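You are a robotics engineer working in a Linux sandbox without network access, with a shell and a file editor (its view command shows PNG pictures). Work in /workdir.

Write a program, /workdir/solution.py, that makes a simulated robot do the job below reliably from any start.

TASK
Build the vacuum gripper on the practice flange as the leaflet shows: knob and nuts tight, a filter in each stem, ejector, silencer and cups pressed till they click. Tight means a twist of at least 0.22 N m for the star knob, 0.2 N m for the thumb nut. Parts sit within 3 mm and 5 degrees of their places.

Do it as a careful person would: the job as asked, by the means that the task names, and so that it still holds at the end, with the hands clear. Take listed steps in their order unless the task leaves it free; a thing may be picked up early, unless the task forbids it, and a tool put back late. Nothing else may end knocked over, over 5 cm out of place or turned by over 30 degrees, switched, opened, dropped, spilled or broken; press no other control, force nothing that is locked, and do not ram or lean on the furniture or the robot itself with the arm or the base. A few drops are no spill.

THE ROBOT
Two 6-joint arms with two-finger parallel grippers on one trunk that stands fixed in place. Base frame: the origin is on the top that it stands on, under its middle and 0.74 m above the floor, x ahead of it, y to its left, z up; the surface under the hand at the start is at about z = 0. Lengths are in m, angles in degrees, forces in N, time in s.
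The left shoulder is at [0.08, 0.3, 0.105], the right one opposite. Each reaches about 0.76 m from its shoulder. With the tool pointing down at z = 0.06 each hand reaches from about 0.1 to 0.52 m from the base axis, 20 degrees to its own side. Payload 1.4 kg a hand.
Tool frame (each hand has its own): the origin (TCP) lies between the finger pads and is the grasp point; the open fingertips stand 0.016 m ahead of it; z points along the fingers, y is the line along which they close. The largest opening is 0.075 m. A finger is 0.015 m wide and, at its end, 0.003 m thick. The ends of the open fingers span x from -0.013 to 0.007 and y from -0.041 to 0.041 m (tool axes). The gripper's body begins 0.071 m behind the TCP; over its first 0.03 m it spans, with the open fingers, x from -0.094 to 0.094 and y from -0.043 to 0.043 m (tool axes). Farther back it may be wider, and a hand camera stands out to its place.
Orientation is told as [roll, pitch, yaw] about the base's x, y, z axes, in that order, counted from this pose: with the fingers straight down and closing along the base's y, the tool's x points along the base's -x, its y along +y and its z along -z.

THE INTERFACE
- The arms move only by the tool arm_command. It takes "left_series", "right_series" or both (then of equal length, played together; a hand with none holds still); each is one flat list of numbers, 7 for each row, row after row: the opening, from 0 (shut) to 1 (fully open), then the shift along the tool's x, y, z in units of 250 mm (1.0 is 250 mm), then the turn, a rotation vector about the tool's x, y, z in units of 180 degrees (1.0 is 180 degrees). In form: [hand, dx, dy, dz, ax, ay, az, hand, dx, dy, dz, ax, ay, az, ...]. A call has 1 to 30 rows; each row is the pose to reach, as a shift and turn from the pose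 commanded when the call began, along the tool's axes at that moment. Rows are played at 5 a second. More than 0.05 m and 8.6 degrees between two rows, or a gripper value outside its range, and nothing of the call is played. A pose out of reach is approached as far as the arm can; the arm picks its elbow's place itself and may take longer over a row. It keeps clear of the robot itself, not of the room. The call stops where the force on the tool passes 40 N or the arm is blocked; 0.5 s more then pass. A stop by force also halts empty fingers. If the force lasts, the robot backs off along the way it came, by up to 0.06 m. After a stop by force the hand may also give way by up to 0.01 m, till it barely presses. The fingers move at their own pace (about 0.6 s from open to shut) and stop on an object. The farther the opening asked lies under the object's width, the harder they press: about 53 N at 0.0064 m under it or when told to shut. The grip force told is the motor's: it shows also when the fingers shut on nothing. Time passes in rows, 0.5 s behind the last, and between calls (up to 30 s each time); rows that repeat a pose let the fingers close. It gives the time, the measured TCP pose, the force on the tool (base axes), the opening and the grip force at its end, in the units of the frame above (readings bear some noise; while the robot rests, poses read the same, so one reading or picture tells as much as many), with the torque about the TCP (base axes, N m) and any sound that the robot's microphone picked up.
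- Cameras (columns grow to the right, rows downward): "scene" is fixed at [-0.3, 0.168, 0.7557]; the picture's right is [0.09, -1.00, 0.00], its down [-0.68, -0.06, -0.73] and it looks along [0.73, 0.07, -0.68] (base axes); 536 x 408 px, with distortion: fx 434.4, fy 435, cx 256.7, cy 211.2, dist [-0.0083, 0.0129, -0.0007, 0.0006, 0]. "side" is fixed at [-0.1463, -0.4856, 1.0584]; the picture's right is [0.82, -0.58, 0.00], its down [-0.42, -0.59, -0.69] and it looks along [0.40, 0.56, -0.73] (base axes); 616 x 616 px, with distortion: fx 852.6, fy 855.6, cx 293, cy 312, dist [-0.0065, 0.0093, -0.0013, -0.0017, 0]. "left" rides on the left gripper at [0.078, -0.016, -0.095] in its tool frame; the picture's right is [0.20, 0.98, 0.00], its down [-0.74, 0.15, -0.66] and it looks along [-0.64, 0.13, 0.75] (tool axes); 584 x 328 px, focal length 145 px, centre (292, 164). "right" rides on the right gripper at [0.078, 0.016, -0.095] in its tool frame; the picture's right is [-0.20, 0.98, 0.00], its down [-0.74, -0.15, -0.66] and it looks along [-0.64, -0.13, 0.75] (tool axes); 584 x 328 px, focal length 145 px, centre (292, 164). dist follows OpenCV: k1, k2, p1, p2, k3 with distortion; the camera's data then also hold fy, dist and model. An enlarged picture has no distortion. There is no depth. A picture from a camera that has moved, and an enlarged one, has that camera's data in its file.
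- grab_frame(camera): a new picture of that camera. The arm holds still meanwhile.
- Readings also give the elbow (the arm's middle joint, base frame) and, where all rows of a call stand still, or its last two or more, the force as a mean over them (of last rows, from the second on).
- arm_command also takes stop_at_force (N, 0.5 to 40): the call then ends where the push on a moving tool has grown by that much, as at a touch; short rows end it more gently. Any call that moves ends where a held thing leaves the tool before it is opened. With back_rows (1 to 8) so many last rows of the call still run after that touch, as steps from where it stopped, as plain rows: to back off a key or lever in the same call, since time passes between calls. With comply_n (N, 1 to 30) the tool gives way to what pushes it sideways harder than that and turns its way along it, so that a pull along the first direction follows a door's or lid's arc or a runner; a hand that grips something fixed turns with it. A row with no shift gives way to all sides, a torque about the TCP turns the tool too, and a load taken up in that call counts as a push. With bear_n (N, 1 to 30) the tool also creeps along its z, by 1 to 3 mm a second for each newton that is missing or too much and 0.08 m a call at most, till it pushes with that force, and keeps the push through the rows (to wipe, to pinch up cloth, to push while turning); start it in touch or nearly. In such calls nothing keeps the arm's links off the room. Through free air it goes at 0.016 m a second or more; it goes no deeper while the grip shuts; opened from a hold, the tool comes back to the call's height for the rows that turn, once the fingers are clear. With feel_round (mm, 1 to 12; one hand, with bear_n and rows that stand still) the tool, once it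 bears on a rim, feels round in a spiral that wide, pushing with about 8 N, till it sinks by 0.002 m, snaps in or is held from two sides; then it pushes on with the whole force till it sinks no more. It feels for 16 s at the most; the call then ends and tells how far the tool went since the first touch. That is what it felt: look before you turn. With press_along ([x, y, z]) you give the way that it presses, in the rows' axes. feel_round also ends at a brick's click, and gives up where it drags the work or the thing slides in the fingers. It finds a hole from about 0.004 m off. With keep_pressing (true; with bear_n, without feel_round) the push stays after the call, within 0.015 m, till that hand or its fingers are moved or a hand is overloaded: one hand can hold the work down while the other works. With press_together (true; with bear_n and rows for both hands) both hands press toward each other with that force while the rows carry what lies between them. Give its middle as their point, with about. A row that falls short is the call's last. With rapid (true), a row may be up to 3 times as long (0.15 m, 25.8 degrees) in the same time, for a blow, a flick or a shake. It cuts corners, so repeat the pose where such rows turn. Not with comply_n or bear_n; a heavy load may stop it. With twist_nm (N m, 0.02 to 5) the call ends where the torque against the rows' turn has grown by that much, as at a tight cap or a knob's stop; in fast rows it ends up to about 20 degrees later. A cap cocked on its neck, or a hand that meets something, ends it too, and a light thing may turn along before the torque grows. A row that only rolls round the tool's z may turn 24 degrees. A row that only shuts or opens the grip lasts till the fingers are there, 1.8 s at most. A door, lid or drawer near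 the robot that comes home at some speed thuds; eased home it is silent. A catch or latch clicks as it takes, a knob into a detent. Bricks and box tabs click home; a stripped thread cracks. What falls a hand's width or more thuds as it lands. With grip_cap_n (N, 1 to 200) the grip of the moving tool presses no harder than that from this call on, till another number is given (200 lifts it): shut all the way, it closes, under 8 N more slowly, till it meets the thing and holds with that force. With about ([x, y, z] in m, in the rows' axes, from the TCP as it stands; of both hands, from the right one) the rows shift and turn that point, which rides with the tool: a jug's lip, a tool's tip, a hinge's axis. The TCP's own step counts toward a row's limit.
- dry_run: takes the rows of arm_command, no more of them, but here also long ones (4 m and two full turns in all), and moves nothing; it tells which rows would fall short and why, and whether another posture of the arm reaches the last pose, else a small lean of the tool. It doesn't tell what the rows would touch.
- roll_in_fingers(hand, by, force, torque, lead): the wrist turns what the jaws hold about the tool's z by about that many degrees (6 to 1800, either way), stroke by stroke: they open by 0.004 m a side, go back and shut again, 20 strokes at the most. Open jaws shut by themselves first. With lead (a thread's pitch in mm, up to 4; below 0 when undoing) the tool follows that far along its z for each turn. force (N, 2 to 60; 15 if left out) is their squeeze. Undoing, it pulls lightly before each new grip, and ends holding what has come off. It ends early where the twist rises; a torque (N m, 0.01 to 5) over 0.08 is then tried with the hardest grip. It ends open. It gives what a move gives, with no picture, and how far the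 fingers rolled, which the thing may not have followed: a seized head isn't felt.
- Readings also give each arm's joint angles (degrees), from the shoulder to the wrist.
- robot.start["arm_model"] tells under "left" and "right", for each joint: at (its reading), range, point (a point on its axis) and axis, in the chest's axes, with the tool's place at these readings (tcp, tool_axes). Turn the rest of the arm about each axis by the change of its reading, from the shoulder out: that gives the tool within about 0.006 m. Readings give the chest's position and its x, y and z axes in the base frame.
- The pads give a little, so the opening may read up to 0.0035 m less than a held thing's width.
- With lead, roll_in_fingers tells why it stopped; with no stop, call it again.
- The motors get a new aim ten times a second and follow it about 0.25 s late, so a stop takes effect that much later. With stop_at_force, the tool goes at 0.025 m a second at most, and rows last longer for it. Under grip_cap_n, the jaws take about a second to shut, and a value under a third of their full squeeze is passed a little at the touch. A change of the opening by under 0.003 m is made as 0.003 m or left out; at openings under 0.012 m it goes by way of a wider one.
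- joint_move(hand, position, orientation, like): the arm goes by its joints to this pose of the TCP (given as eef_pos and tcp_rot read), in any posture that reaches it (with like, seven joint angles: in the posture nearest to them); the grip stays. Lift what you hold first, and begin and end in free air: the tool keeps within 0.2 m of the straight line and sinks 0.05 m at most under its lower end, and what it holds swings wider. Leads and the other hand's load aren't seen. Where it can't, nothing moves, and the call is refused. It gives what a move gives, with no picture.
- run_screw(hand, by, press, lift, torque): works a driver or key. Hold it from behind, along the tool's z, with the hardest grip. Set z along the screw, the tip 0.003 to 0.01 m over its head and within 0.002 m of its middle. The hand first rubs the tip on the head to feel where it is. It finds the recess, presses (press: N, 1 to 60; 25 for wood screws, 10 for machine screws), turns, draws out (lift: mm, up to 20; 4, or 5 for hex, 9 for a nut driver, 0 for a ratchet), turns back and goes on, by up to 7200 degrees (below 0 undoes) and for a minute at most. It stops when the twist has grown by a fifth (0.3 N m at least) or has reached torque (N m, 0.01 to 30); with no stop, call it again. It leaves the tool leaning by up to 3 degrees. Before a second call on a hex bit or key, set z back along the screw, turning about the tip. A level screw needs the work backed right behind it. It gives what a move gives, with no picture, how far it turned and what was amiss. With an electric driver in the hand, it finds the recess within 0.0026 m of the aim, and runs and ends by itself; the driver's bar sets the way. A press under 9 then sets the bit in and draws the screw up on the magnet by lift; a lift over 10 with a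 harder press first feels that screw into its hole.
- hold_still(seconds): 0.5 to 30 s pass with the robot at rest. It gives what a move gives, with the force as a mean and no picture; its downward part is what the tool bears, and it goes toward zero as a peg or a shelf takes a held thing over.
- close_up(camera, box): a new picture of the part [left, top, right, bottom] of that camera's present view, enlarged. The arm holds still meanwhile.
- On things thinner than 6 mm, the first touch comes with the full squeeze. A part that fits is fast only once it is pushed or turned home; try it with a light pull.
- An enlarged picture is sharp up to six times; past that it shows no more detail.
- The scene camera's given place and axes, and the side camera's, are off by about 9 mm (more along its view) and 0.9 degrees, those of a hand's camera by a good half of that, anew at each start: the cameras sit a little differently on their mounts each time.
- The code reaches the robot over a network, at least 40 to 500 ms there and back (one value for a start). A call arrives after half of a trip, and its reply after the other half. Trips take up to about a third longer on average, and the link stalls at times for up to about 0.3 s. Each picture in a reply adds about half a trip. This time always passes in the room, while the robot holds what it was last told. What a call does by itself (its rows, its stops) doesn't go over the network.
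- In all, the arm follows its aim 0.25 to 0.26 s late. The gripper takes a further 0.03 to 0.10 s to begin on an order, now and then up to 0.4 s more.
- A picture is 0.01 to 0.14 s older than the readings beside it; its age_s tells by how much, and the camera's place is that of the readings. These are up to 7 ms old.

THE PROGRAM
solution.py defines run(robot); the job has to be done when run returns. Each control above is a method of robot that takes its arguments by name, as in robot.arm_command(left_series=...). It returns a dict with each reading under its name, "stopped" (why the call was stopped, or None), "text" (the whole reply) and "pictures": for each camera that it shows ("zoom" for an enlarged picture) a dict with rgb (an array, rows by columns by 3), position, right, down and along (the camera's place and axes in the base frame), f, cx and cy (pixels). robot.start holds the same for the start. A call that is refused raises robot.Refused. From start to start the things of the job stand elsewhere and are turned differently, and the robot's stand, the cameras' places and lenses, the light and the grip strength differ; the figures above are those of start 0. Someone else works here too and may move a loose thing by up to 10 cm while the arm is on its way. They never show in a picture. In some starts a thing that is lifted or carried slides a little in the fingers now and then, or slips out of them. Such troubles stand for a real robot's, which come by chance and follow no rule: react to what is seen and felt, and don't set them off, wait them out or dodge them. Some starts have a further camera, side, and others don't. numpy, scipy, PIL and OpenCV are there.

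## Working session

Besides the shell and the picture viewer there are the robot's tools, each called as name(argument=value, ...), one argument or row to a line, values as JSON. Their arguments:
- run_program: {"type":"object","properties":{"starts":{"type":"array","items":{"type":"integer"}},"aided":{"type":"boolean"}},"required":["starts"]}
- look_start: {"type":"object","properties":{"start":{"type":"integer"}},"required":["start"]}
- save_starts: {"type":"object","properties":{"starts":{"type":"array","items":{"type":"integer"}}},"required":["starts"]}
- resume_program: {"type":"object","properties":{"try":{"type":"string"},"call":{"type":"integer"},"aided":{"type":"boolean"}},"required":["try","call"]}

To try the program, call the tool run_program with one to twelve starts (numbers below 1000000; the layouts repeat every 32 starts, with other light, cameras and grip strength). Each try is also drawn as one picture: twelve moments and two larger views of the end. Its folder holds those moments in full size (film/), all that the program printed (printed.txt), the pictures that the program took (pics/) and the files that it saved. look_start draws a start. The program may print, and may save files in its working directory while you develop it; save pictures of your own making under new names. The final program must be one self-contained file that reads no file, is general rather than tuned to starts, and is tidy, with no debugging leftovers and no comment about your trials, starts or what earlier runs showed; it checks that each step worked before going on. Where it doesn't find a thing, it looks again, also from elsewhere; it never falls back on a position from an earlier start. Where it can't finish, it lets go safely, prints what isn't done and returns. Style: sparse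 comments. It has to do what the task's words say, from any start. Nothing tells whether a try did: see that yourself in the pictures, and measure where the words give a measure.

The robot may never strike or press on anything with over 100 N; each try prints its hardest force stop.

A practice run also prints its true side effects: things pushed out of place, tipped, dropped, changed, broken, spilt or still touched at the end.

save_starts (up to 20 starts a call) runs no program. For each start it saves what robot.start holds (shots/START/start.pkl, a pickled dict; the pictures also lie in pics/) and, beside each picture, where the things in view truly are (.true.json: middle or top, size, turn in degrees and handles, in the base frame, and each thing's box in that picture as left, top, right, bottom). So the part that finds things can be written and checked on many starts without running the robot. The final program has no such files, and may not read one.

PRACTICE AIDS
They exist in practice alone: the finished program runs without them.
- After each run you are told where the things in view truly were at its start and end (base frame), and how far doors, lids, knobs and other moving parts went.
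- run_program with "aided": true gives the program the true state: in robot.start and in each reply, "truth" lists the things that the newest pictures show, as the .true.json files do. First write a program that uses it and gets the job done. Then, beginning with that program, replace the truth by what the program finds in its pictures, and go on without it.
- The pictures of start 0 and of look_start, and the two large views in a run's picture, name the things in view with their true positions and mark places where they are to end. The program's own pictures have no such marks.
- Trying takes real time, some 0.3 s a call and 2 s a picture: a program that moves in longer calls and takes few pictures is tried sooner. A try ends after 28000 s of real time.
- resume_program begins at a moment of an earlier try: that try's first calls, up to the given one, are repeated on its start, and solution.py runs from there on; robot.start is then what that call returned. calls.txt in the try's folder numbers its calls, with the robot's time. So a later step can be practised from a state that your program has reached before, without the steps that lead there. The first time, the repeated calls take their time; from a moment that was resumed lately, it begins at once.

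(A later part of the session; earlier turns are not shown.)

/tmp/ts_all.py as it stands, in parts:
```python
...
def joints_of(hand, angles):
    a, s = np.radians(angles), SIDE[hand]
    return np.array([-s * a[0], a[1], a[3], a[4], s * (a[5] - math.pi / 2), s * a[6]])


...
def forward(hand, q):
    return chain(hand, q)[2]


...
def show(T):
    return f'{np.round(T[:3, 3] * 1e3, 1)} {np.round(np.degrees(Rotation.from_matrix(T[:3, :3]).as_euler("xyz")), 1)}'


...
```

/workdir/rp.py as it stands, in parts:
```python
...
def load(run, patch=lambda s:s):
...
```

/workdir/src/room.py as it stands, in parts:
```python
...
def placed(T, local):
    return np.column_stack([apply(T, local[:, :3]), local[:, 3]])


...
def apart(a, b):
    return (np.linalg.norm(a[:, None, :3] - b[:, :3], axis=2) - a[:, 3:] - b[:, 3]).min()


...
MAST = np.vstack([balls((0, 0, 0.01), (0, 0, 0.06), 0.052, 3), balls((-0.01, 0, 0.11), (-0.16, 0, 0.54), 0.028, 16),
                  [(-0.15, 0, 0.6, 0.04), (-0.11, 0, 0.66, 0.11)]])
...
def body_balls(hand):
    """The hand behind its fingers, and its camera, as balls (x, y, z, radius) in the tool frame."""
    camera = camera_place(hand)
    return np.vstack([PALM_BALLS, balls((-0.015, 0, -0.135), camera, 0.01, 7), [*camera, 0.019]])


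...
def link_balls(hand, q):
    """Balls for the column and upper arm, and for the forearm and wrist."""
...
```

```bash
cd /workdir; F="candidate\|route\|   look\|stroke\|guess\|patch\|loosened\|=====\|] found [a-r,t]\|found s[^t]"; for r in 1 10 13 19; do echo "#### $r"; grep -v "$F" runs/048_start$r/notes.txt | cut -c1-230 | sed -n '2,75p'; done
```

```text
#### 1
[31 28] take nut [ 0.91 -0.66  0.95] [-0.5  0.6  0.7]
[32 29] took nut 0.0246 [ 3.5  0.  21.6] [-160.   -19.8  132.8]
[35 33] lifted [ 3.4  0.2 21.6] [-159.8  -20.   132.7] [ 0.4 -0.1 -0.7]
[37 35] DROPPED nut [0.23 0.14 0.  ]
[46 45] found stray nut [270.8 107.   16.6] [ 180.    0. -180.]
[46 45] turn nut [270.8 107.   16.6] [ 180.    0. -180.] -> [212.5  74.9  15. ] [-103.4  -41.7 -121.4] lean 180 -> 100 tool [268.1 104.1  17.3] [180.  -34.   47.5] [212.5  74.9  19. ] [180.   46.  139.6] 0.20
[51 84] take nut [0.03 0.94 0.54] [-0.6  1.5  0.3]
[52 86] took nut 0.0241 [ 3.3 -0.   2.7] [  26.5   22.2 -127.2]
[55 89] lifted [3.8 0.  1.9] [  26.1   21.9 -127.4] [ 0.5  0.3 -0.8]
[58 98]   at [ 0.7 -0.4  5.5] [ 1.   0.8 -0.5] [-0.3 -0.8  2.9]
[69 109] found stray nut [218.1  70.3  13.6] [-144.8   90.   175.1]
[69 109] turn nut [218.1  70.3  13.6] [-144.8   90.   175.1] -> [222.5  76.9  12.6] [-144.8   90.    99.8] lean 90 -> 90 tool [227.3  62.6  20.5] [-180.    0.  140.] [217.3  66.   19.6] [180.    0.   64.6] 0.00
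[75 148] take nut [-1.32  0.56 -0.44] [-0.2 -0.2  0.3]
[76 149] took nut 0.0244 [13.3 -0.   7.5] [ 13.  -89.9 -13. ]
[79 153] lifted [13.   0.2  7.6] [ 27.9 -90.  -27.9] [ 0.1 -0.6 -0.7]
[82 160]   at [-0.7 -0.4  0.7] [ 0.  -0.1  0.2] [-0.1 -1.   7.3]
[92 171] found stray nut [220.   78.4  13.8] [ -13.7   89.6 -129.7]
[92 171] turn nut [220.   78.4  13.8] [ -13.7   89.6 -129.7] -> [218.   70.9   1.6] [ -0.   11.6 -40.4] lean 90 -> 12 tool [213.2  64.5  20. ] [180. -30.  64.] [215.9  72.7  18.1] [180.   48.  139.7] 0.49
[97 209] take nut [-0.08  0.04  0.33] [ 0.3 -0.5  0.9]
[98 210] took nut 0.0241 [10.9  0.  12.1] [ 179.8  -59.6 -179.8]
[101 214] lifted [10.5  0.3 13.1] [ 179.7  -59.9 -179.8] [-0.6  0.2 -0.6]
[104 222]   at [ 5.2 -0.9  0.4] [-0.6 -1.5  0.3] [-1.3 -0.6  3.8]
[114 233] found stray nut [222.6  63.1   0.5] [0. 0. 0.]
[114 233] RESULT nut upright
[119 242] take filter [-0.03  0.65  0.25] [-0.1  0.5  0.7]
[120 244] took filter 0.0104 [ 9.9  0.  30.3] [151.8  -0.1 -90.1]
[123 247] lifted [10.1  0.2 29.8] [151.7  -0.1 -90.1] [0.1 0.5 0. ]
[124 250] DROPPED filter [0.41 0.11 0.  ]
[134 260] found stray filter [425.6 109.1  19.5] [  5.6  89.5 104.9]
[134 260] turn filter [425.6 109.1  19.5] [  5.6  89.5 104.9] -> [326.3 348.1   1. ] [   0.    11.5 -110.2] lean 89 -> 11 tool [422.5 128.1  28.6] [180.   48.   99.3] [328.  352.7  21.7] [-180.   -30.  -110.2] 0.27
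[139 283] take filter [-0.43  0.23  0.01] [-0.8 -0.3  0.4]
[140 284] took filter 0.0104 [-6.5 -0.  20.2] [-180.   -41.5   -0.1]
[143 288] lifted [-6.5 -0.  20.9] [-180.   -41.6   -0.1] [-0.5  0.2 -0.4]
[146 298]   at [ 2.  -0.1  1.4] [ 0.3 -0.6  0.4] [-0.4  1.3  3.8]
[157 310] found stray filter [325.6 345.3  -0.2] [0. 0. 0.]
[157 310] RESULT filter upright
[162 319] take ejector [0.38 0.69 0.73] [ 1.4 -1.6 -0.4]
[163 320] took ejector 0.0207 [ 5.4  0.  29.9] [ 164.5   -5.  -107.3]
[166 324] lifted [ 4.7  0.2 29. ] [ 163.1   -5.3 -107.2] [-0.1 -0.4 -0.3]
[167 326] DROPPED ejector [ 0.39 -0.04  0.01]
[177 337] found stray ejector [ 336.1 -279.4   11.6] [-179.7   88.9   -0.3]
[177 337] RESULT ejector no plan
#### 10
[13 9] leaflet side 0.36 [ -8. 280.   0.] [0. 0. 1.]
[22 9] leaflet scene 0.54 [ -4. 280.   0.] [0. 0. 0.]
[28 22] take silencer [0.65 0.31 1.17] [ 0.4  1.2 -0.7]
[29 23] took silencer 0.0166 [ 4.2  0.  27.1] [164.2   0.7 -87.7]
[32 26] lifted [ 3.5  0.3 27.3] [165.6   0.6 -87.7] [-0.1 -0.4 -0.2]
[33 29] DROPPED silencer [ 0.29 -0.    0.01]
[38 35] leaflet left 0.60 [  4. 268.   0.] [ 0.  0. -2.]
[43 38] found stray silencer [244.8  16.7  31.1] [-180.    0.  180.]
[43 38] turn silencer [244.8  16.7  31.1] [-180.    0.  180.] -> [214.6 -63.8  14. ] [101.9 -32.6 123.1] lean 180 -> 100 tool [242.   21.   16.8] [180.   48.  123.1] [226.1 -54.3  16.6] [180.  -32.   39.6] 0.69
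[48 51] take silencer [ 0.64 -0.89  1.29] [-1.6  3.8  4.7]
[49 52] took silencer 0.0166 [-15.2   0.   -6.2] [-42.7  23.9 -66.3]
[52 55] lifted [-16.3   0.2  -6.8] [-42.8  23.8 -66.2] [-0.5  0.1 -0.3]
[55 64]   at [-0.1  0.9  0. ] [-0.5  0.1 -0.1] [-0.5 -1.3  3.1]
[64 74] found stray silencer [210.2 -59.1   7.6] [-3.9 89.1 35.7]
[64 74] turn silencer [210.2 -59.1   7.6] [-3.9 89.1 35.7] -> [222.7 -56.8   9.1] [-0.   1.1 24.5] lean 89 -> 1 tool [234.5 -39.   14.4] [180.   40.   39.6] [217.5 -59.2  40.8] [180.  -48.   24.5] 0.59
[70 91] take silencer [ 0.68  0.56 -1.49] [ 0.9 -1.5 -0.2]
[71 92] took silencer 0.0166 [-18.9  -0.   26.8] [179.9 -48.8   0.1]
[74 96] lifted [-20.3  -0.1  25.2] [-179.1  -49.8    0.1] [ 0.3  0.1 -0.4]
[78 104] TROUBLE the arm stopped (row 10 (row 10: the arm would meet the robot's body; short by 0.005 m and 0.0 degrees))
[83 114]   at [-1.6  1.2 -0.1] [-0.4  0.5  0.5] [1.  0.1 4.7]
[86 118] turn silencer [209.1 -58.    8.7] [-4.  89.1 35.4] -> [223.3 -56.7   9.1] [-0.   1.1 24.6] lean 89 -> 1 tool [233.4 -38.   15.5] [180.   40.   39.4] [218.1 -59.1  40.8] [180.  -48.   24.6] 0.59
[91 128] take silencer [ 0.65 -1.18 -1.01] [1.1 1.2 3.5]
[92 129] took silencer 0.0163 [-18.7  -0.   26.1] [179.9 -48.9   0.1]
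[95 132] lifted [-18.7   0.3  24.9] [-180.   -48.5    0.1] [-0.6  0.1 -0.6]
[99 140] TROUBLE the arm stopped (row 11 (row 11: the arm would meet the robot's body; short by 0.003 m and 0.0 degrees))
[104 150]   at [-1.  -0.1  1. ] [-0.2 -0.2 -0.1] [1.7 0.5 5.7]
[107 154] turn silencer [209.9 -58.3   8.6] [-4.5 89.1 34.9] -> [222.4 -57.5   9.1] [-0.   1.1 24.4] lean 89 -> 1 tool [234.2 -38.4  15.4] [-180.    40.    39.4] [217.2 -59.8  40.8] [180.  -48.   24.5] 0.62
[112 164] take silencer [ 0.46 -0.78 -0.86] [-0.4  2.8  4.2]
[113 166] took silencer 0.0163 [-19.3   0.   26.2] [179.9 -49.2   0.1]
[116 169] lifted [-19.5   0.4  25.5] [179.8 -49.    0.1] [ 0.5 -0.2 -0.9]
[120 177] TROUBLE the arm stopped (row 11 (row 11: the arm would meet the robot's body; short by 0.006 m and 0.0 degrees))
[125 187]   at [-1.   0.5  0.7] [-0.2  0.1  0.1] [-0.1  1.3  4.8]
[128 191] turn silencer [210.2 -57.8   8.6] [-4.4 89.1 35. ] -> [222.7 -57.4   9.1] [-0.   1.1 24.4] lean 89 -> 1 tool [234.5 -37.8  15.4] [-180.    40.    39.4] [217.5 -59.7  40.8] [180.  -48.   24.5] 0.63
[133 201] take silencer [ 0.46 -0.68 -1.33] [-0.6 -0.3  4.6]
[134 202] took silencer 0.0163 [-18.9   0.   26.6] [179.9 -48.8   0.1]
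[137 205] lifted [-19.3   0.1  25.3] [-179.6  -48.8    0.1] [ 0.4 -0.1  0.3]
[141 214] TROUBLE the arm stopped (row 11 (row 11: the arm would meet the robot's body; short by 0.005 m and 0.0 degrees))
[146 224]   at [-1.2 -0.1 -0. ] [-0.5  0.5  0.1] [1.8 0.9 6.2]
[149 228] turn silencer [209.6 -58.1   8.6] [-3.6 89.  35.8] -> [223.2 -57.    9.1] [-0.   1.  24.5] lean 89 -> 1 tool [233.9 -38.1  15.4] [-180.    40.    39.4] [218.  -59.4  40.8] [180.  -48.   24.6] 0.62
[154 239] take silencer [-0.01  0.14 -0.93] [ 0.6 -0.5  3.3]
[155 240] took silencer 0.0163 [-19.    0.   26.2] [179.9 -48.7   0.1]
[158 243] lifted [-18.7   0.1  25.2] [-179.6  -47.8    0.1] [-0.5 -0.4 -0.4]
[161 251]   at [1.3 0.1 0.6] [-0.3 -0.2 -0.1] [-0.4  0.1  2.3]
[170 262] found stray silencer [225.7 -56.2   9.4] [0. 0. 0.]
[170 262] RESULT silencer failed
#### 13
[29 34] take knob [0.29 0.5  0.28] [-0.1 -0.4 -0.1]
[30 36] took knob 0.034 [ 2.2  0.  20.3] [-175.7  -15.4  164.3]
[33 39] lifted [ 2.2  0.2 20.1] [-175.8  -15.7  164.3] [-1.1 -0.1 -1. ]
[34 42] DROPPED knob [ 0.28  0.24 -0.  ]
[45 54] found stray knob [344.6 242.6  15.2] [-180.    0. -180.]
[45 54] turn knob [344.6 242.6  15.2] [-180.    0. -180.] -> [289.  303.3  19.6] [104.9 -47.6 -85.8] lean 180 -> 100 tool [340.8 245.9  14.5] [180.   46.  138.6] [287.5 302.9  24.5] [ 180.   -34.  -164.7] 0.69
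[51 92] take knob [ 0.07 -0.19 -0.72] [0.3 0.1 0. ]
[52 93] took knob 0.0347 [-3.6 -0.   3.8] [-34.6  32.7 -51.9]
[55 97] lifted [-4.   0.2  3.2] [-34.9  33.  -52.1] [ 0.4  0.2 -0.4]
[58 106]   at [-0.8  0.3  0.4] [0.1 0.2 0.2] [ 0.6 -0.8  3.3]
[69 119] found stray knob [310.9 313.   -0.6] [0. 0. 0.]
[69 119] RESULT knob upright
[74 130] take stem [ 0.17 -1.    1.25] [ 1.4 -0.3 -0.2]
[75 131] took stem 0.0208 [ 7.1 -0.  31.3] [158.2  -1.8 -94.6]
[78 135] lifted [ 7.1 -0.  31.3] [157.3  -1.5 -94.7] [ 0.5  0.4 -1. ]
[79 138] DROPPED stem [ 0.39 -0.03  0.01]
[89 150] found stray stem [426.6 -40.3  15.2] [-179.3   84.6   70.4]
[89 150] RESULT stem no plan
#### 19
[26 27] take silencer [ 0.36 -0.58 -0.11] [0.7 0.  0.7]
[27 29] took silencer 0.0164 [ 4.1  0.  29.3] [164.5  -2.7 -99.7]
[30 32] lifted [ 3.8  0.1 29.9] [166.   -2.5 -99.8] [ 0.2  0.9 -0.1]
[31 35] DROPPED silencer [ 0.25 -0.06  0.01]
[40 44] found stray silencer [257.7 -46.6  21.5] [ -9.9  88.1 103.4]
[40 44] turn silencer [257.7 -46.6  21.5] [ -9.9  88.1 103.4] -> [303.7 325.    9.2] [ -0.    2.1 -84.6] lean 88 -> 2 tool [248.4 -25.   28.3] [180.   40.  113.3] [303.2 330.1  33.1] [-180.   -46.   -84.2] 0.83
[45 57] take silencer [ 0.63 -0.21  0.59] [-0.4 -0.9  0.4]
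[46 58] took silencer 0.0164 [-14.5   0.   20. ] [179.6 -48.2   0.5]
[49 62] lifted [-14.1   0.   19.4] [179.9 -49.2   0.5] [-0.5  0.4  0. ]
[52 73]   at [ 0.8 -0.2  0.3] [-0.2 -0.4  0.3] [-0.4  1.4  5.5]
[61 84] found stray silencer [304.4 325.4   8.3] [0. 0. 0.]
[61 84] RESULT silencer upright
[70 96] found stray cup [333.5 134.5  -0.2] [0. 0. 0.]
[70 96] TROUBLE the cup was not where it had been
[75 106] take nut [ 0.95 -0.41  0.75] [ 0.6  0.2 -0.6]
[76 107] took nut 0.0242 [ 0.5  0.  20.3] [-165.    -4.6  106.8]
[79 110] lifted [ 0.4  0.2 20.2] [-165.1   -4.5  106.9] [ 0.6  0.6 -0.9]
[80 113] DROPPED nut [ 0.14  0.06 -0.  ]
[90 124] found stray nut [139.7  24.   16.2] [180.   0. 180.]
[90 124] turn nut [139.7  24.   16.2] [180.   0. 180.] -> [246.7 437.6  15.4] [112.4  56.9 -20.1] lean 180 -> 102 tool [144.   26.6  15.5] [180.   46.   31.1] [245.6 436.3  20.2] [ 180.   -32.  -129.1] 0.66
[95 155] take nut [ 0.97 -0.81  1.22] [0.2 0.3 0.9]
[96 156] took nut 0.0245 [-4.5  0.   1.8] [ -28.2  -38.1 -139. ]
[99 159] lifted [-5.2  0.6  3.2] [ -29.   -39.3 -138.1] [-0.1  0.6 -1.2]
[103 172]   at [ 0.2 -0.5 -0.4] [0.  0.2 0.1] [0.6 1.2 4.5]
[112 182] found stray nut [251.5 452.4   0.3] [0. 0. 0.]
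[112 182] RESULT nut upright
[117 194] take filter [ 0.62 -1.28  1.  ] [ 0.2 -0.2  0.4]
[118 195] took filter 0.0102 [ 8.7 -0.  31.1] [153.1   7.8 -75. ]
[121 198] lifted [ 8.8  0.2 30.5] [152.8   7.7 -74.9] [-0.6  0.9 -0.9]
[122 201] DROPPED filter [0.4  0.06 0.  ]
[133 214] found stray filter [355.4  49.8  21.1] [-177.8   88.9  169.1]
[133 214] set aside filter [360.   31.3   4.2] [  -0.     0.  -142.2] -> [282.1  92.    0. ] [  0.    0.  -43.1] 0.67
[138 239] take filter [-0.31 -0.19  0.12] [ 0.7 -1.1  1.1]
[139 241] took filter 0.0102 [ 5.5 -0.  31. ] [ 169.6  -12.  -138.6]
[142 244] lifted [ 6.   0.  30.8] [ 169.7  -12.  -138.6] [ 0.4  0.1 -0.5]
[143 247] STOP None stopped in row 9 (left hand): the held thing left the tool; the commanded pose is now the measured one
[143 247] TROUBLE the arm stopped (stopped in row 9 (left hand): the held thing left the tool; the commanded pose is now the measured one)
[153 257] found stray filter [308.1  71.7   5.8] [ -3.3  89.5 -51.9]
[153 257] turn filter [356.3  49.6  19.7] [-152.8   89.9 -165.7] -> [253.1 104.7   6. ] [-152.8   89.9 -105.6] lean 90 -> 90 tool [369.9  46.5  28.6] [180.    0.  167.1] [262.6 115.   15. ] [-180.     0.  -132.8] 0.31
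[158 280] take filter [-0.42  0.17 -0.06] [ 0.  -0.6  0.1]
[159 281] took filter 0.0109 [14.2 -0.   6.8] [ 139.7  -89.9 -139.7]
[162 285] lifted [14.3  0.   6.4] [  5.8 -89.6  -5.8] [-1.7  1.7 -0.7]
[165 292]   at [-1.6  0.6 -0.3] [-0.1  0.2  0.3] [0.5 0.7 8.4]
[190 318] found stray filter [256.6 103.    0.8] [ 6.2 87.9 53.9]
[190 318] turn filter [310.3  71.1   5.8] [ -3.1  89.4 -51.4] -> [148.3  83.8   6. ] [-3.1 89.4 36.9] lean 89 -> 89 tool [318.6  61.7  15.7] [-180.    12.   131.8] [157.9  91.9  16. ] [ 180.    12.  -139.9] 0.00
[195 339] take filter [-0.06 -0.64  0.33] [-0.5  1.   0.9]
[196 340] took filter 0.0105 [14.1 -0.   7. ] [  0.2 -78.7  -0.2]
[199 344] lifted [14.2  0.1  6. ] [  0.2 -78.2  -0.2] [-0.1 -0.1  0.4]
[202 353]   at [-0.6  0.7  1. ] [-0. -0.  0.] [0.3 1.4 9.8]
[214 367] found stray filter [165.  104.7   7.6] [-172.4   88.4   48.5]
[214 367] turn filter [256.7 103.3   0.9] [ 6.2 87.9 53.8] -> [286.4 390.9   1. ] [   0.    11.9 -113.3] lean 88 -> 12 tool [269.2 117.   10.7] [180.   40.   47.6] [288.4 395.6  21.4] [-180.   -36.  -113.5] 0.61
[221 398] take filter [ 0.21 -1.07 -3.67] [-1.   0.6  3.6]
[222 399] took filter 0.0105 [-6.   0.  22.7] [-179.7  -47.8   -0.3]
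[225 402] lifted [-6.   0.  22.7] [-179.7  -47.8   -0.3] [ 1.3 -0.9 -0.1]
[228 415]   at [ 0.4  0.1 -4.9] [-0.2 -0.2 -0.2] [1.9 3.3 5.2]
[244 431] found stray filter [286.  391.3  -0.7] [0. 0. 0.]
[244 431] turn filter [165.1 104.7   7.7] [-172.4   88.4   48.5] -> [140.5  59.2   6.6] [-172.4   88.4  -63.9] lean 92 -> 92 tool [154.5  95.5  16. ] [-180.     0.  -139.2] [136.1  72.5  15. ] [-180.     0.   108.5] 0.00
[249 450] take filter [-0.83  0.66  0.54] [0.6 0.7 5.6]
[250 451] took filter 0.0105 [-13.9   0.    7.8] [  8.3 -88.5 171.7]
[253 455] lifted [-13.5  -0.1   7.3] [ 40.1 -89.7 140.2] [-0.3 -0.1 -1.1]
[256 464]   at [-0.8  0.8 -1.3] [0.1 0.4 0. ] [-2.1  0.  11.1]
[268 476] found stray filter [139.1  57.1   6.2] [-176.2   89.4  -67.8]
[268 476] turn filter [139.1  57.1   6.2] [-176.2   89.4  -67.8] -> [327.6 517.9   0.9] [ -0.   10.6 -66.2] lean 91 -> 11 tool [131.4  80.4  15.7] [180.   40.  108.4] [325.5 522.6  26.7] [180.  -40.  -66.2] 0.60
[274 494] TROUBLE the arm stopped (row 1 (row 1: the arm would meet the robot's body; short by 0.011 m and 0.0 degrees))
[277 499] RESULT filter failed
```

```bash
cd /workdir && grep -h "would meet" runs/*/texts.txt | wc -l; grep -l "would meet" runs/*/texts.txt; cat > /tmp/ref.py <<'E'
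import sys,glob; sys.argv=['ts.py','048_start10','none']
exec(open('/workdir/ts.py').read())
for f in sorted(glob.glob('/workdir/runs/*/texts.txt')):
    if 'would meet' not in open(f).read(): continue
    try: LL=pickle.load(open(f[:-9]+'log.pkl','rb'))
    except Exception: continue
    for n,nm,a,r in LL:
        if 'would meet' in r['text']:
            h='left' if 'left_series' in a else 'right'; q=joints_of(h,r[h+'_joint angles']); T=forward(h,q)
            up,fo=link_balls(h,q); hb=placed(T,body_balls(h)); o='right' if h=='left' else 'left'; qo=joints_of(o,r[o+'_joint angles'])
            oth=np.vstack([*link_balls(o,qo),placed(forward(o,qo),body_balls(o))])
            print(f.split('/')[3],n,np.degrees(q).round(),show(T),'hand-upper %.0f hand-fore %.0f cam-fore %.0f hand-mast %.0f fore-mast %.0f other %.0f'%tuple(1e3*np.array([apart(hb,up),apart(hb,fo[:8]),apart(hb[-1:],fo),apart(hb,MAST),apart(fo,MAST),apart(np.vstack([hb,fo]),oth)])), r['text'].split('short by')[1][:12])
E
python3 /tmp/ref.py
```

```text
10
runs/039_start35/texts.txt
runs/045_start76/texts.txt
runs/046_start1/texts.txt
runs/047_start1/texts.txt
runs/048_start1/texts.txt
runs/048_start10/texts.txt
runs/048_start19/texts.txt
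039_start35 768 [-41. -23. 140.  21.   1.  -2.] [279.7 114.5  80. ] [177.7  41.6 136.8] hand-upper 90 hand-fore 20 cam-fore 79 hand-mast 187 fore-mast 227 other 289  0.013 m and
045_start76 235 [-38. -47. 147.  50.  26.  26.] [222.9 245.   83.1] [171.   38.7 172.2] hand-upper 6 hand-fore 19 cam-fore 79 hand-mast 185 fore-mast 229 other 383  0.008 m and
046_start1 32 [-40. -32. 144.  38.  -3.  -6.] [219.8 159.3  61.8] [-180.    30.1  133.7] hand-upper 20 hand-fore 20 cam-fore 79 hand-mast 177 fore-mast 221 other 349  0.004 m and
048_start1 36 [-41. -33. 144.  37.  -3.  -5.] [220.7 156.5  66. ] [179.6  32.1 133.1] hand-upper 21 hand-fore 20 cam-fore 79 hand-mast 177 fore-mast 221 other 350  0.003 m and
048_start10 77 [-86.  47.  78.  79.  45. -60.] [226.7 -48.   49.7] [-176.2  -49.6   21.7] hand-upper 161 hand-fore 16 cam-fore 79 hand-mast 60 fore-mast 62 other 30  0.005 m and
048_start10 98 [-86.  47.  78.  80.  43. -61.] [229.6 -46.2  46.9] [-174.3  -48.4   21.1] hand-upper 163 hand-fore 17 cam-fore 79 hand-mast 62 fore-mast 66 other 31  0.003 m and
048_start10 119 [-86.  48.  78.  80.  44. -60.] [227.7 -47.8  48.4] [-174.8  -48.8   21.1] hand-upper 162 hand-fore 17 cam-fore 79 hand-mast 61 fore-mast 65 other 29  0.006 m and
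048_start10 140 [-86.  47.  78.  79.  44. -61.] [227.1 -47.9  47. ] [-175.4  -48.6   21.4] hand-upper 163 hand-fore 17 cam-fore 79 hand-mast 60 fore-mast 64 other 30  0.005 m and
048_start19 273 [-72. -35. 153.  21.  -1.  -1.] [130.3  73.7  47. ] [-179.9   40.8  106.2] hand-upper 46 hand-fore 20 cam-fore 79 hand-mast 74 fore-mast 125 other 293  0.011 m and
```

```bash
cd /workdir; ls; wc -l src/*.py; cat b.sh; ls runs | tail -30
```

```text
__pycache__
_all.py
all.sh
b.sh
build.sh
cal.py
cal0.pkl
calls.py
calls2.py
devlib.py
dm.py
dumps
e.py
ed.py
err0.pkl
found.pkl
idv.py
jq.py
last.sh
lay.pkl
lay.py
leaf.pkl
leaf.py
leaf2.py
mont.py
old
pics
refine.py
replay.py
rp.py
runs
shots
sim.py
solution.py
src
start0
study.py
study2.py
study3.py
t.py
t2.py
tfind.py
top.py
ts.py
ts2.py
v
w0.pkl
world0.py
   273 src/arm.py
    58 src/d.py
    92 src/dbg.py
   225 src/find.py
   280 src/job.py
   166 src/kin.py
   247 src/plan.py
   162 src/room.py
   166 src/shapes.py
   320 src/skills.py
   277 src/vision.py
   213 src/world.py
    30 src/x.py
    12 src/y.py
    14 src/z.py
  2535 total
#!/bin/bash
cd /workdir/src; cat $(for n in kin shapes vision world room arm find plan skills job dbg "$@"; do echo $n.py; done) > ../solution.py; python3 -m py_compile ../solution.py
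041_start76
041_start80
041_start84
041_start85
041_start88
041_start89
041_start94
042_start71
042_start88
042_start94
043_start3
043_start35
044_start14
044_start22
044_start27
044_start46
044_start88
044_start94
045_start76
045_start84
046_start1
046_start13
046_start8
047_start1
047_start10
047_start8
048_start1
048_start10
048_start13
048_start19
```

```bash
cd /workdir; cat src/kin.py src/shapes.py
```

```text
import collections
import contextlib
import itertools
import math

import cv2
import numpy as np
from scipy.spatial.transform import Rotation

DOWN = np.diag([-1.0, 1.0, -1.0])
UP = np.array([0.0, 0.0, 1.0])


class Trouble(Exception):
    pass


# ---------------------------------------------------------------- poses and the arm's geometry

def rot(v):
    return cv2.Rodrigues(np.array(v, float))[0]


def rotvec(R):
    return Rotation.from_matrix(R).as_rotvec()


def rx(a):
    c, s = math.cos(a), math.sin(a)
    return np.array([[1, 0, 0], [0, c, -s], [0, s, c]])


def ry(a):
    c, s = math.cos(a), math.sin(a)
    return np.array([[c, 0, s], [0, 1, 0], [-s, 0, c]])


def rz(a):
    c, s = math.cos(a), math.sin(a)
    return np.array([[c, -s, 0], [s, c, 0], [0, 0, 1]])


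def pose(p=(0, 0, 0), R=None):
    T = np.eye(4)
    T[:3, 3] = p
    if R is not None:
        T[:3, :3] = R
    return T


def inv(T):
    return pose(-T[:3, :3].T @ T[:3, 3], T[:3, :3].T)


def apply(T, P):
    return np.asarray(P, float) @ T[:3, :3].T + T[:3, 3]


def unit(v):
    return np.asarray(v, float) / np.linalg.norm(v)


def wrap(a):
    return (a + math.pi) % (2 * math.pi) - math.pi


def rpy_to_R(rpy):
    return Rotation.from_euler('xyz', rpy, degrees=True).as_matrix() @ DOWN


def yaw_of(T):
    return math.atan2(T[1, 0], T[0, 0])


def lean_of(T):
    return math.acos(max(-1.0, min(1.0, T[2, 2])))


def toppled(T):
    return lean_of(T) > 0.45


def raised(T, height):
    return pose(T[:3, 3] + height * UP, T[:3, :3])


def nudged(T, x, pivot=None):
    """A pose shifted by x[:3] and turned by x[3:] about the pivot, both in base axes."""
    pivot = T[:3, 3] if pivot is None else pivot
    R = rot(x[3:6])
    return pose(pivot + x[:3] + R @ (T[:3, 3] - pivot), R @ T[:3, :3])


def gap(A, B):
    return np.r_[B[:3, 3] - A[:3, 3], rotvec(B[:3, :3] @ A[:3, :3].T)]


def between(A, B, share):
    return nudged(A, share * gap(A, B))


def tool_axes(heading, tilt):
    """Fingers closing level, leaning by tilt from straight down toward the heading."""
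    return rz(heading) @ ry(-tilt) @ DOWN


# Joint vector: turn, shoulder, elbow, wrist pitch, wrist yaw, roll; radians, the same sense on both arms.
SIDE = {'left': 1, 'right': -1}
UPPER, FORE, FORE_BEND = 0.264, 0.25224, math.atan2(0.06, 0.245)
WRIST, HAND, CRANK = 0.074, 0.1663, 0.044
LOW = np.radians([-148, -88, 16, -88, -88, -118])
HIGH = np.radians([148, 118, 175, 88, 88, 118])


def foot(hand):
    return np.array([0.06, 0.3 * SIDE[hand], 0.105])


def camera_place(hand):
    return np.array([0.078, -0.016 * SIDE[hand], -0.095])


def joints_of(hand, angles):
    a, s = np.radians(angles), SIDE[hand]
    return np.array([-s * a[0], a[1], a[3], a[4], s * (a[5] - math.pi / 2), s * a[6]])


def chain(hand, q):
    """Points on the six joint axes, the axes, and the tool's pose."""
    R1 = rz(q[0])
    shoulder = foot(hand) + 0.02 * R1[:, 0]
    elbow = shoulder + UPPER * (R1 @ ry(q[1]))[:, 2]
    wrist = elbow + FORE * (R1 @ ry(q[1] + q[2] - FORE_BEND))[:, 2]
    R4 = R1 @ ry(q[1] + q[2] + q[3])
    cross = wrist + WRIST * R4[:, 2]
    R5 = R4 @ rx(-q[4])
    R6 = R5 @ rz(-q[5])
    T = pose(cross + R6 @ [CRANK, 0, HAND], R6)
    points = np.array([foot(hand), shoulder, elbow, wrist, cross, cross])
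    axes = np.array([UP, R1[:, 1], R1[:, 1], R1[:, 1], -R4[:, 0], -R5[:, 2]])
    return points, axes, T


def forward(hand, q):
    return chain(hand, q)[2]


def inverse(hand, T):
    """Joint vector for a tool pose (limits unchecked), or None if it lies too far."""
    R = T[:3, :3]
    c = T[:3, 3] - R @ [CRANK, 0, HAND] - foot(hand)
    q0 = math.atan2(c[1], c[0])
    L = rz(-q0) @ R
    q4 = math.asin(max(-1.0, min(1.0, L[1, 2])))
    pitch = math.atan2(L[0, 2], L[2, 2]) % (2 * math.pi)
    E = (ry(pitch) @ rx(-q4)).T @ L
    q5 = -math.atan2(E[1, 0], E[0, 0])
    r = math.hypot(c[0], c[1]) - 0.02 - WRIST * math.sin(pitch)
    h = c[2] - WRIST * math.cos(pitch)
    cos = (r * r + h * h - UPPER ** 2 - FORE ** 2) / (2 * UPPER * FORE)
    if abs(cos) > 1:
        return None
    bend = math.acos(cos)
    q1 = math.atan2(r, h) - math.atan2(FORE * math.sin(bend), UPPER + FORE * math.cos(bend))
    q2 = bend + FORE_BEND
    return np.array([q0, q1, q2, pitch - q1 - q2, q4, q5])


# ---------------------------------------------------------------- shapes of the parts (mm in, metres kept)

MM = 0.001
STEP = 1.6 * MM


def circle(x, y, z, r, step=STEP):
    a = np.linspace(0, 2 * math.pi, max(20, int(2 * math.pi * r / step)), endpoint=False)
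    c, s = np.cos(a), np.sin(a)
    return np.stack([x + r * c, y + r * s, z + 0 * a], 1), np.stack([-s, c, 0 * a], 1)


def segment(a, b, step=STEP):
    a, b = np.asarray(a, float), np.asarray(b, float)
    n = max(1, int(np.linalg.norm(b - a) / step))
    return a + np.outer((np.arange(n) + 0.5) / n, b - a), np.tile(unit(b - a), (n, 1))


def joined(curves):
    return tuple(np.concatenate(column) for column in zip(*curves))


class Round:
    """An upright turned piece, given as (radius, height) pairs from below."""

    def __init__(self, cue, profile, at=(0, 0)):
        self.cue = cue
        self.r, self.z = np.array(profile, float).T * MM
        self.x, self.y = np.array(at, float) * MM
        self.z0, self.z1 = self.z[0], self.z[-1]
        self.centre = np.array([self.x, self.y, (self.z0 + self.z1) / 2])
        self.corner = self.r.max()
        self.half = np.full(2, self.corner)
        self.size = math.hypot(self.corner, (self.z1 - self.z0) / 2)
        self.rims = [circle(self.x, self.y, z, r) for r, z in zip(self.r, self.z)]
        self.outline = joined(self.rims)

    def inside(self, P):
        return np.hypot(P[..., 0] - self.x, P[..., 1] - self.y) < np.interp(P[..., 2], self.z, self.r)

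    def edges(self, eye):
        curves = list(self.rims)
        away, bearing = math.hypot(eye[0] - self.x, eye[1] - self.y), math.atan2(eye[1] - self.y, eye[0] - self.x)
        for r0, z0, r1, z1 in zip(self.r, self.z, self.r[1:], self.z[1:]):
            reach = r0 + (r1 - r0) * (eye[2] - z0) / (z1 - z0)
            if z1 - z0 > 2.5 * MM and abs(reach) < away:
                for sign in (-1, 1):
                    a = bearing + sign * math.acos(reach / away)
                    c, s = math.cos(a), math.sin(a)
                    curves.append(segment([self.x + r0 * c, self.y + r0 * s, z0], [self.x + r1 * c, self.y + r1 * s, z1]))
        return joined(curves)


class Slab:
    """A level plate with rounded corners."""

    def __init__(self, cue, length, width, z0, z1, corner=0.0, at=(0, 0), step=2.5):
        self.cue = cue
        self.half = np.array([length, width]) * MM / 2
        self.z0, self.z1, self.corner = z0 * MM, z1 * MM, corner * MM
        self.centre = np.array([*at, (z0 + z1) / 2]) * MM
        self.size = math.hypot(*self.half, (self.z1 - self.z0) / 2)
        (a, b), (c, d) = self.half, self.half - self.corner
        curves = []
        for z in (self.z0, self.z1):
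            for s in (-1, 1):
                curves += [segment([-c, s * b, z], [c, s * b, z], step * MM), segment([s * a, -d, z], [s * a, d, z], step * MM)]
            if corner > 2:
                P, T = circle(0, 0, z, self.corner)
                curves.append((P + np.sign(P) * [c, d, 0], T))
        P, T = joined(curves)
        self.outline = P + [*self.centre[:2], 0], T

    def inside(self, P):
        d = np.maximum(np.abs(P[..., :2] - self.centre[:2]) - self.half + self.corner, 0)
        return np.hypot(d[..., 0], d[..., 1]) <= self.corner

    def edges(self, eye):
        return self.outline


class Wedge:
    """A piece of oblong section, given as rows (z, x0, x1, y0, y1)."""

    def __init__(self, cue, rows):
        self.cue = cue
        self.z, *self.sides = np.array(rows, float).T * MM
        self.z0, self.z1 = self.z[0], self.z[-1]
        x0, x1, y0, y1 = self.sides
        ribs = np.array([np.stack([x, y, self.z], 1) for x, y in ((x0, y0), (x1, y0), (x1, y1), (x0, y1))])
        self.centre = (ribs.min((0, 1)) + ribs.max((0, 1))) / 2
        self.size = np.linalg.norm(ribs - self.centre, axis=2).max()
        self.outline = joined([segment(a, b, MM) for rib in ribs for a, b in zip(rib, rib[1:])]
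                              + [segment(ribs[k - 1, -1], ribs[k, -1], 0.3 * MM) for k in range(4)])

    def inside(self, P):
        x0, x1, y0, y1 = (np.interp(P[..., 2], self.z, side) for side in self.sides)
        return (P[..., 0] > x0) & (P[..., 0] < x1) & (P[..., 1] > y0) & (P[..., 1] < y1)

    def edges(self, eye):
        return self.outline


class Shape:
    """Solid pieces, and marks: level circles (cue of their inside, x, y, z, radius), which face down at z = 0 and else up."""

    def __init__(self, solids, marks=()):
        self.solids = solids
        self.bottom, self.top = min(s.z0 for s in solids), max(s.z1 for s in solids)
        self.points = np.vstack([s.outline[0][::5] for s in solids])
        self.radius = np.hypot(self.points[:, 0], self.points[:, 1]).max()
        self.marks = []
        for cue, *place in marks:
            x, y, z, r = np.array(place, float) * MM
            P, T = circle(x, y, z, r)
            self.marks.append((cue, P, T, np.cross(T, UP)))


CORNERS = [(i, j) for i in (-1, 1) for j in (-1, 1)]
STEM_AT, STUD_AT, PORT_AT = (87, 50), 87, 45
FLANGE_TOP, FRAME_THICK, COLLAR, KEEPER_THICK, TRAY_TOP, REST_TOP = 42, 16, 4, 8, 14, 12

FINGER = [(-68, -94, 6.5, 2.5, 25), (-50, -94, 6.5, 2.5, 23), (-38, -58.5, 6.5, 2.1, 16.2), (-17.6, -35.5, 6.5, 0.75, 7.5),
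          (12, -7.4, 6.5, -0.1, 2.05), (13, -6.4, 5.5, -0.1, 1.9)]


def finger(sign):
    rows = [(z, x0, x1, *sorted((sign * y0, sign * y1))) for z, x0, x1, y0, y1 in FINGER]
    return Shape([Wedge(None, rows[:3]), Wedge('dark', rows[2:4]), Wedge('dark', rows[3:])])


# Each part's origin is the middle of the face that it rests on once built in.
SHAPES = {
    'finger+': finger(1), 'finger-': finger(-1),
    'palm': Shape([Slab(None, 106, 92, -89, -61, 0, (-44, 0)), Round(None, [(29, -165), (29, -89)], (-44, 0))]),
    'flange': Shape(
        [Slab('dark', 129.4, 99.5, 0, 7.8), Round('light', [(34, 7.8), (34, 20.6), (28, 31)]),
         Round('any', [(31.5, 34.3), (31.5, 42)]), Round('any', [(4, 42), (4, 71.4), (3.2, 72.2)]),
         Round('any', [(3, 42), (3, 52), (1.5, 54)], (0, -16))],
        [('light', 54.2 * i, 39.2 * j, 10.2, 4.4) for i, j in CORNERS] + [('any', 0, 0, 42, 31.5)]),
    'frame': Shape(
        [Slab('blue', 150, 48, 0, 16)] + [Slab('blue', 34, 136, 0, 16, 8, (s * STUD_AT, 0)) for s in (-1, 1)]
        + [Round('any', [(3, 16), (3, 39.2), (2.3, 40)], (s * STUD_AT, 0)) for s in (-1, 1)],
        [('hole', i * STEM_AT[0], j * STEM_AT[1], 16, 8.2) for i, j in CORNERS]
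        + [('yellow', -PORT_AT, 0, 16.1, 13), ('blue', -PORT_AT, 0, 16.1, 6.2), ('red', PORT_AT, 0, 16.1, 15),
           ('blue', PORT_AT, 0, 16.1, 8.2), ('hole', 0, 0, 16, 4.3), ('hole', 0, -16, 16, 3.3)]),
    'keeper': Shape([Slab('dark', 33.8, 135.7, 0, 8, 6)], [('any', 0, s * STEM_AT[1], 8, 11.4) for s in (-1, 1)] + [('hole', 0, 0, 8, 3.3)]),
    'tray': Shape([Slab('wood', 240, 100, 0, 14, step=4)]),
    'plinth': Shape([Slab(None, 74, 204, 0, 12, step=10)]),
    'leaflet': Shape([Slab(None, 428, 305, -200, 0, step=50)]),
    'wall': Shape([Slab(None, 3000, 200, 0, 1200, step=200)]),
    'stem': Shape([Round('any', [(7, -10), (8, -9), (8, 0)]), Round('any', [(14, 0), (14, 4)]), Round('any', [(11, 4), (11, 38.8), (9.9, 40)])],
                  [('hole', 0, 0, 39.3, 6.35), ('any', 0, 0, 4, 14)]),
    'filter': Shape([Round('white', [(5, 0), (6, 1), (6, 23), (5, 24)])]),
    'silencer': Shape([Round('yellow', [(4.3, -9), (5, -8.2), (5, 0)]),
                       Round('yellow', [(9, 0), (9, 8), (8.4, 9), (8.4, 22), (9, 23), (9, 29.3), (7, 31.5)])]),
    'ejector': Shape([Round('yellow', [(5.3, -9.4), (6, -8.6), (6, 0)]),
                      Round('red', [(11, 0), (11, 8), (10.4, 9), (10.4, 22), (11, 23), (11, 29), (9, 31.2)]),
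                      Round('dark', [(6.4, 31.2), (6.4, 36.4), (5.4, 37.4)])]),
    'knob': Shape([Round('dark', [(10, 0), (10, 6)]), Round('dark', [(17.1, 6), (17.1, 16)])], [('hole', 0, 0, z, 4.3) for z in (0, 16)]),
    'nut': Shape([Round('yellow', [(8.1, 0), (8.1, 6)]), Round('yellow', [(12.1, 6), (12.6, 7), (12.6, 15), (12.1, 16)])],
                 [('hole', 0, 0, z, 3.3) for z in (0, 16)]),
    'cup': Shape([Round('green', [(14.9, 0), (14.9, 12), (19, 16.5), (20, 18.5), (19.8, 20.5), (13.5, 26.5), (21.5, 34.5), (21.5, 35)])]),
}
```

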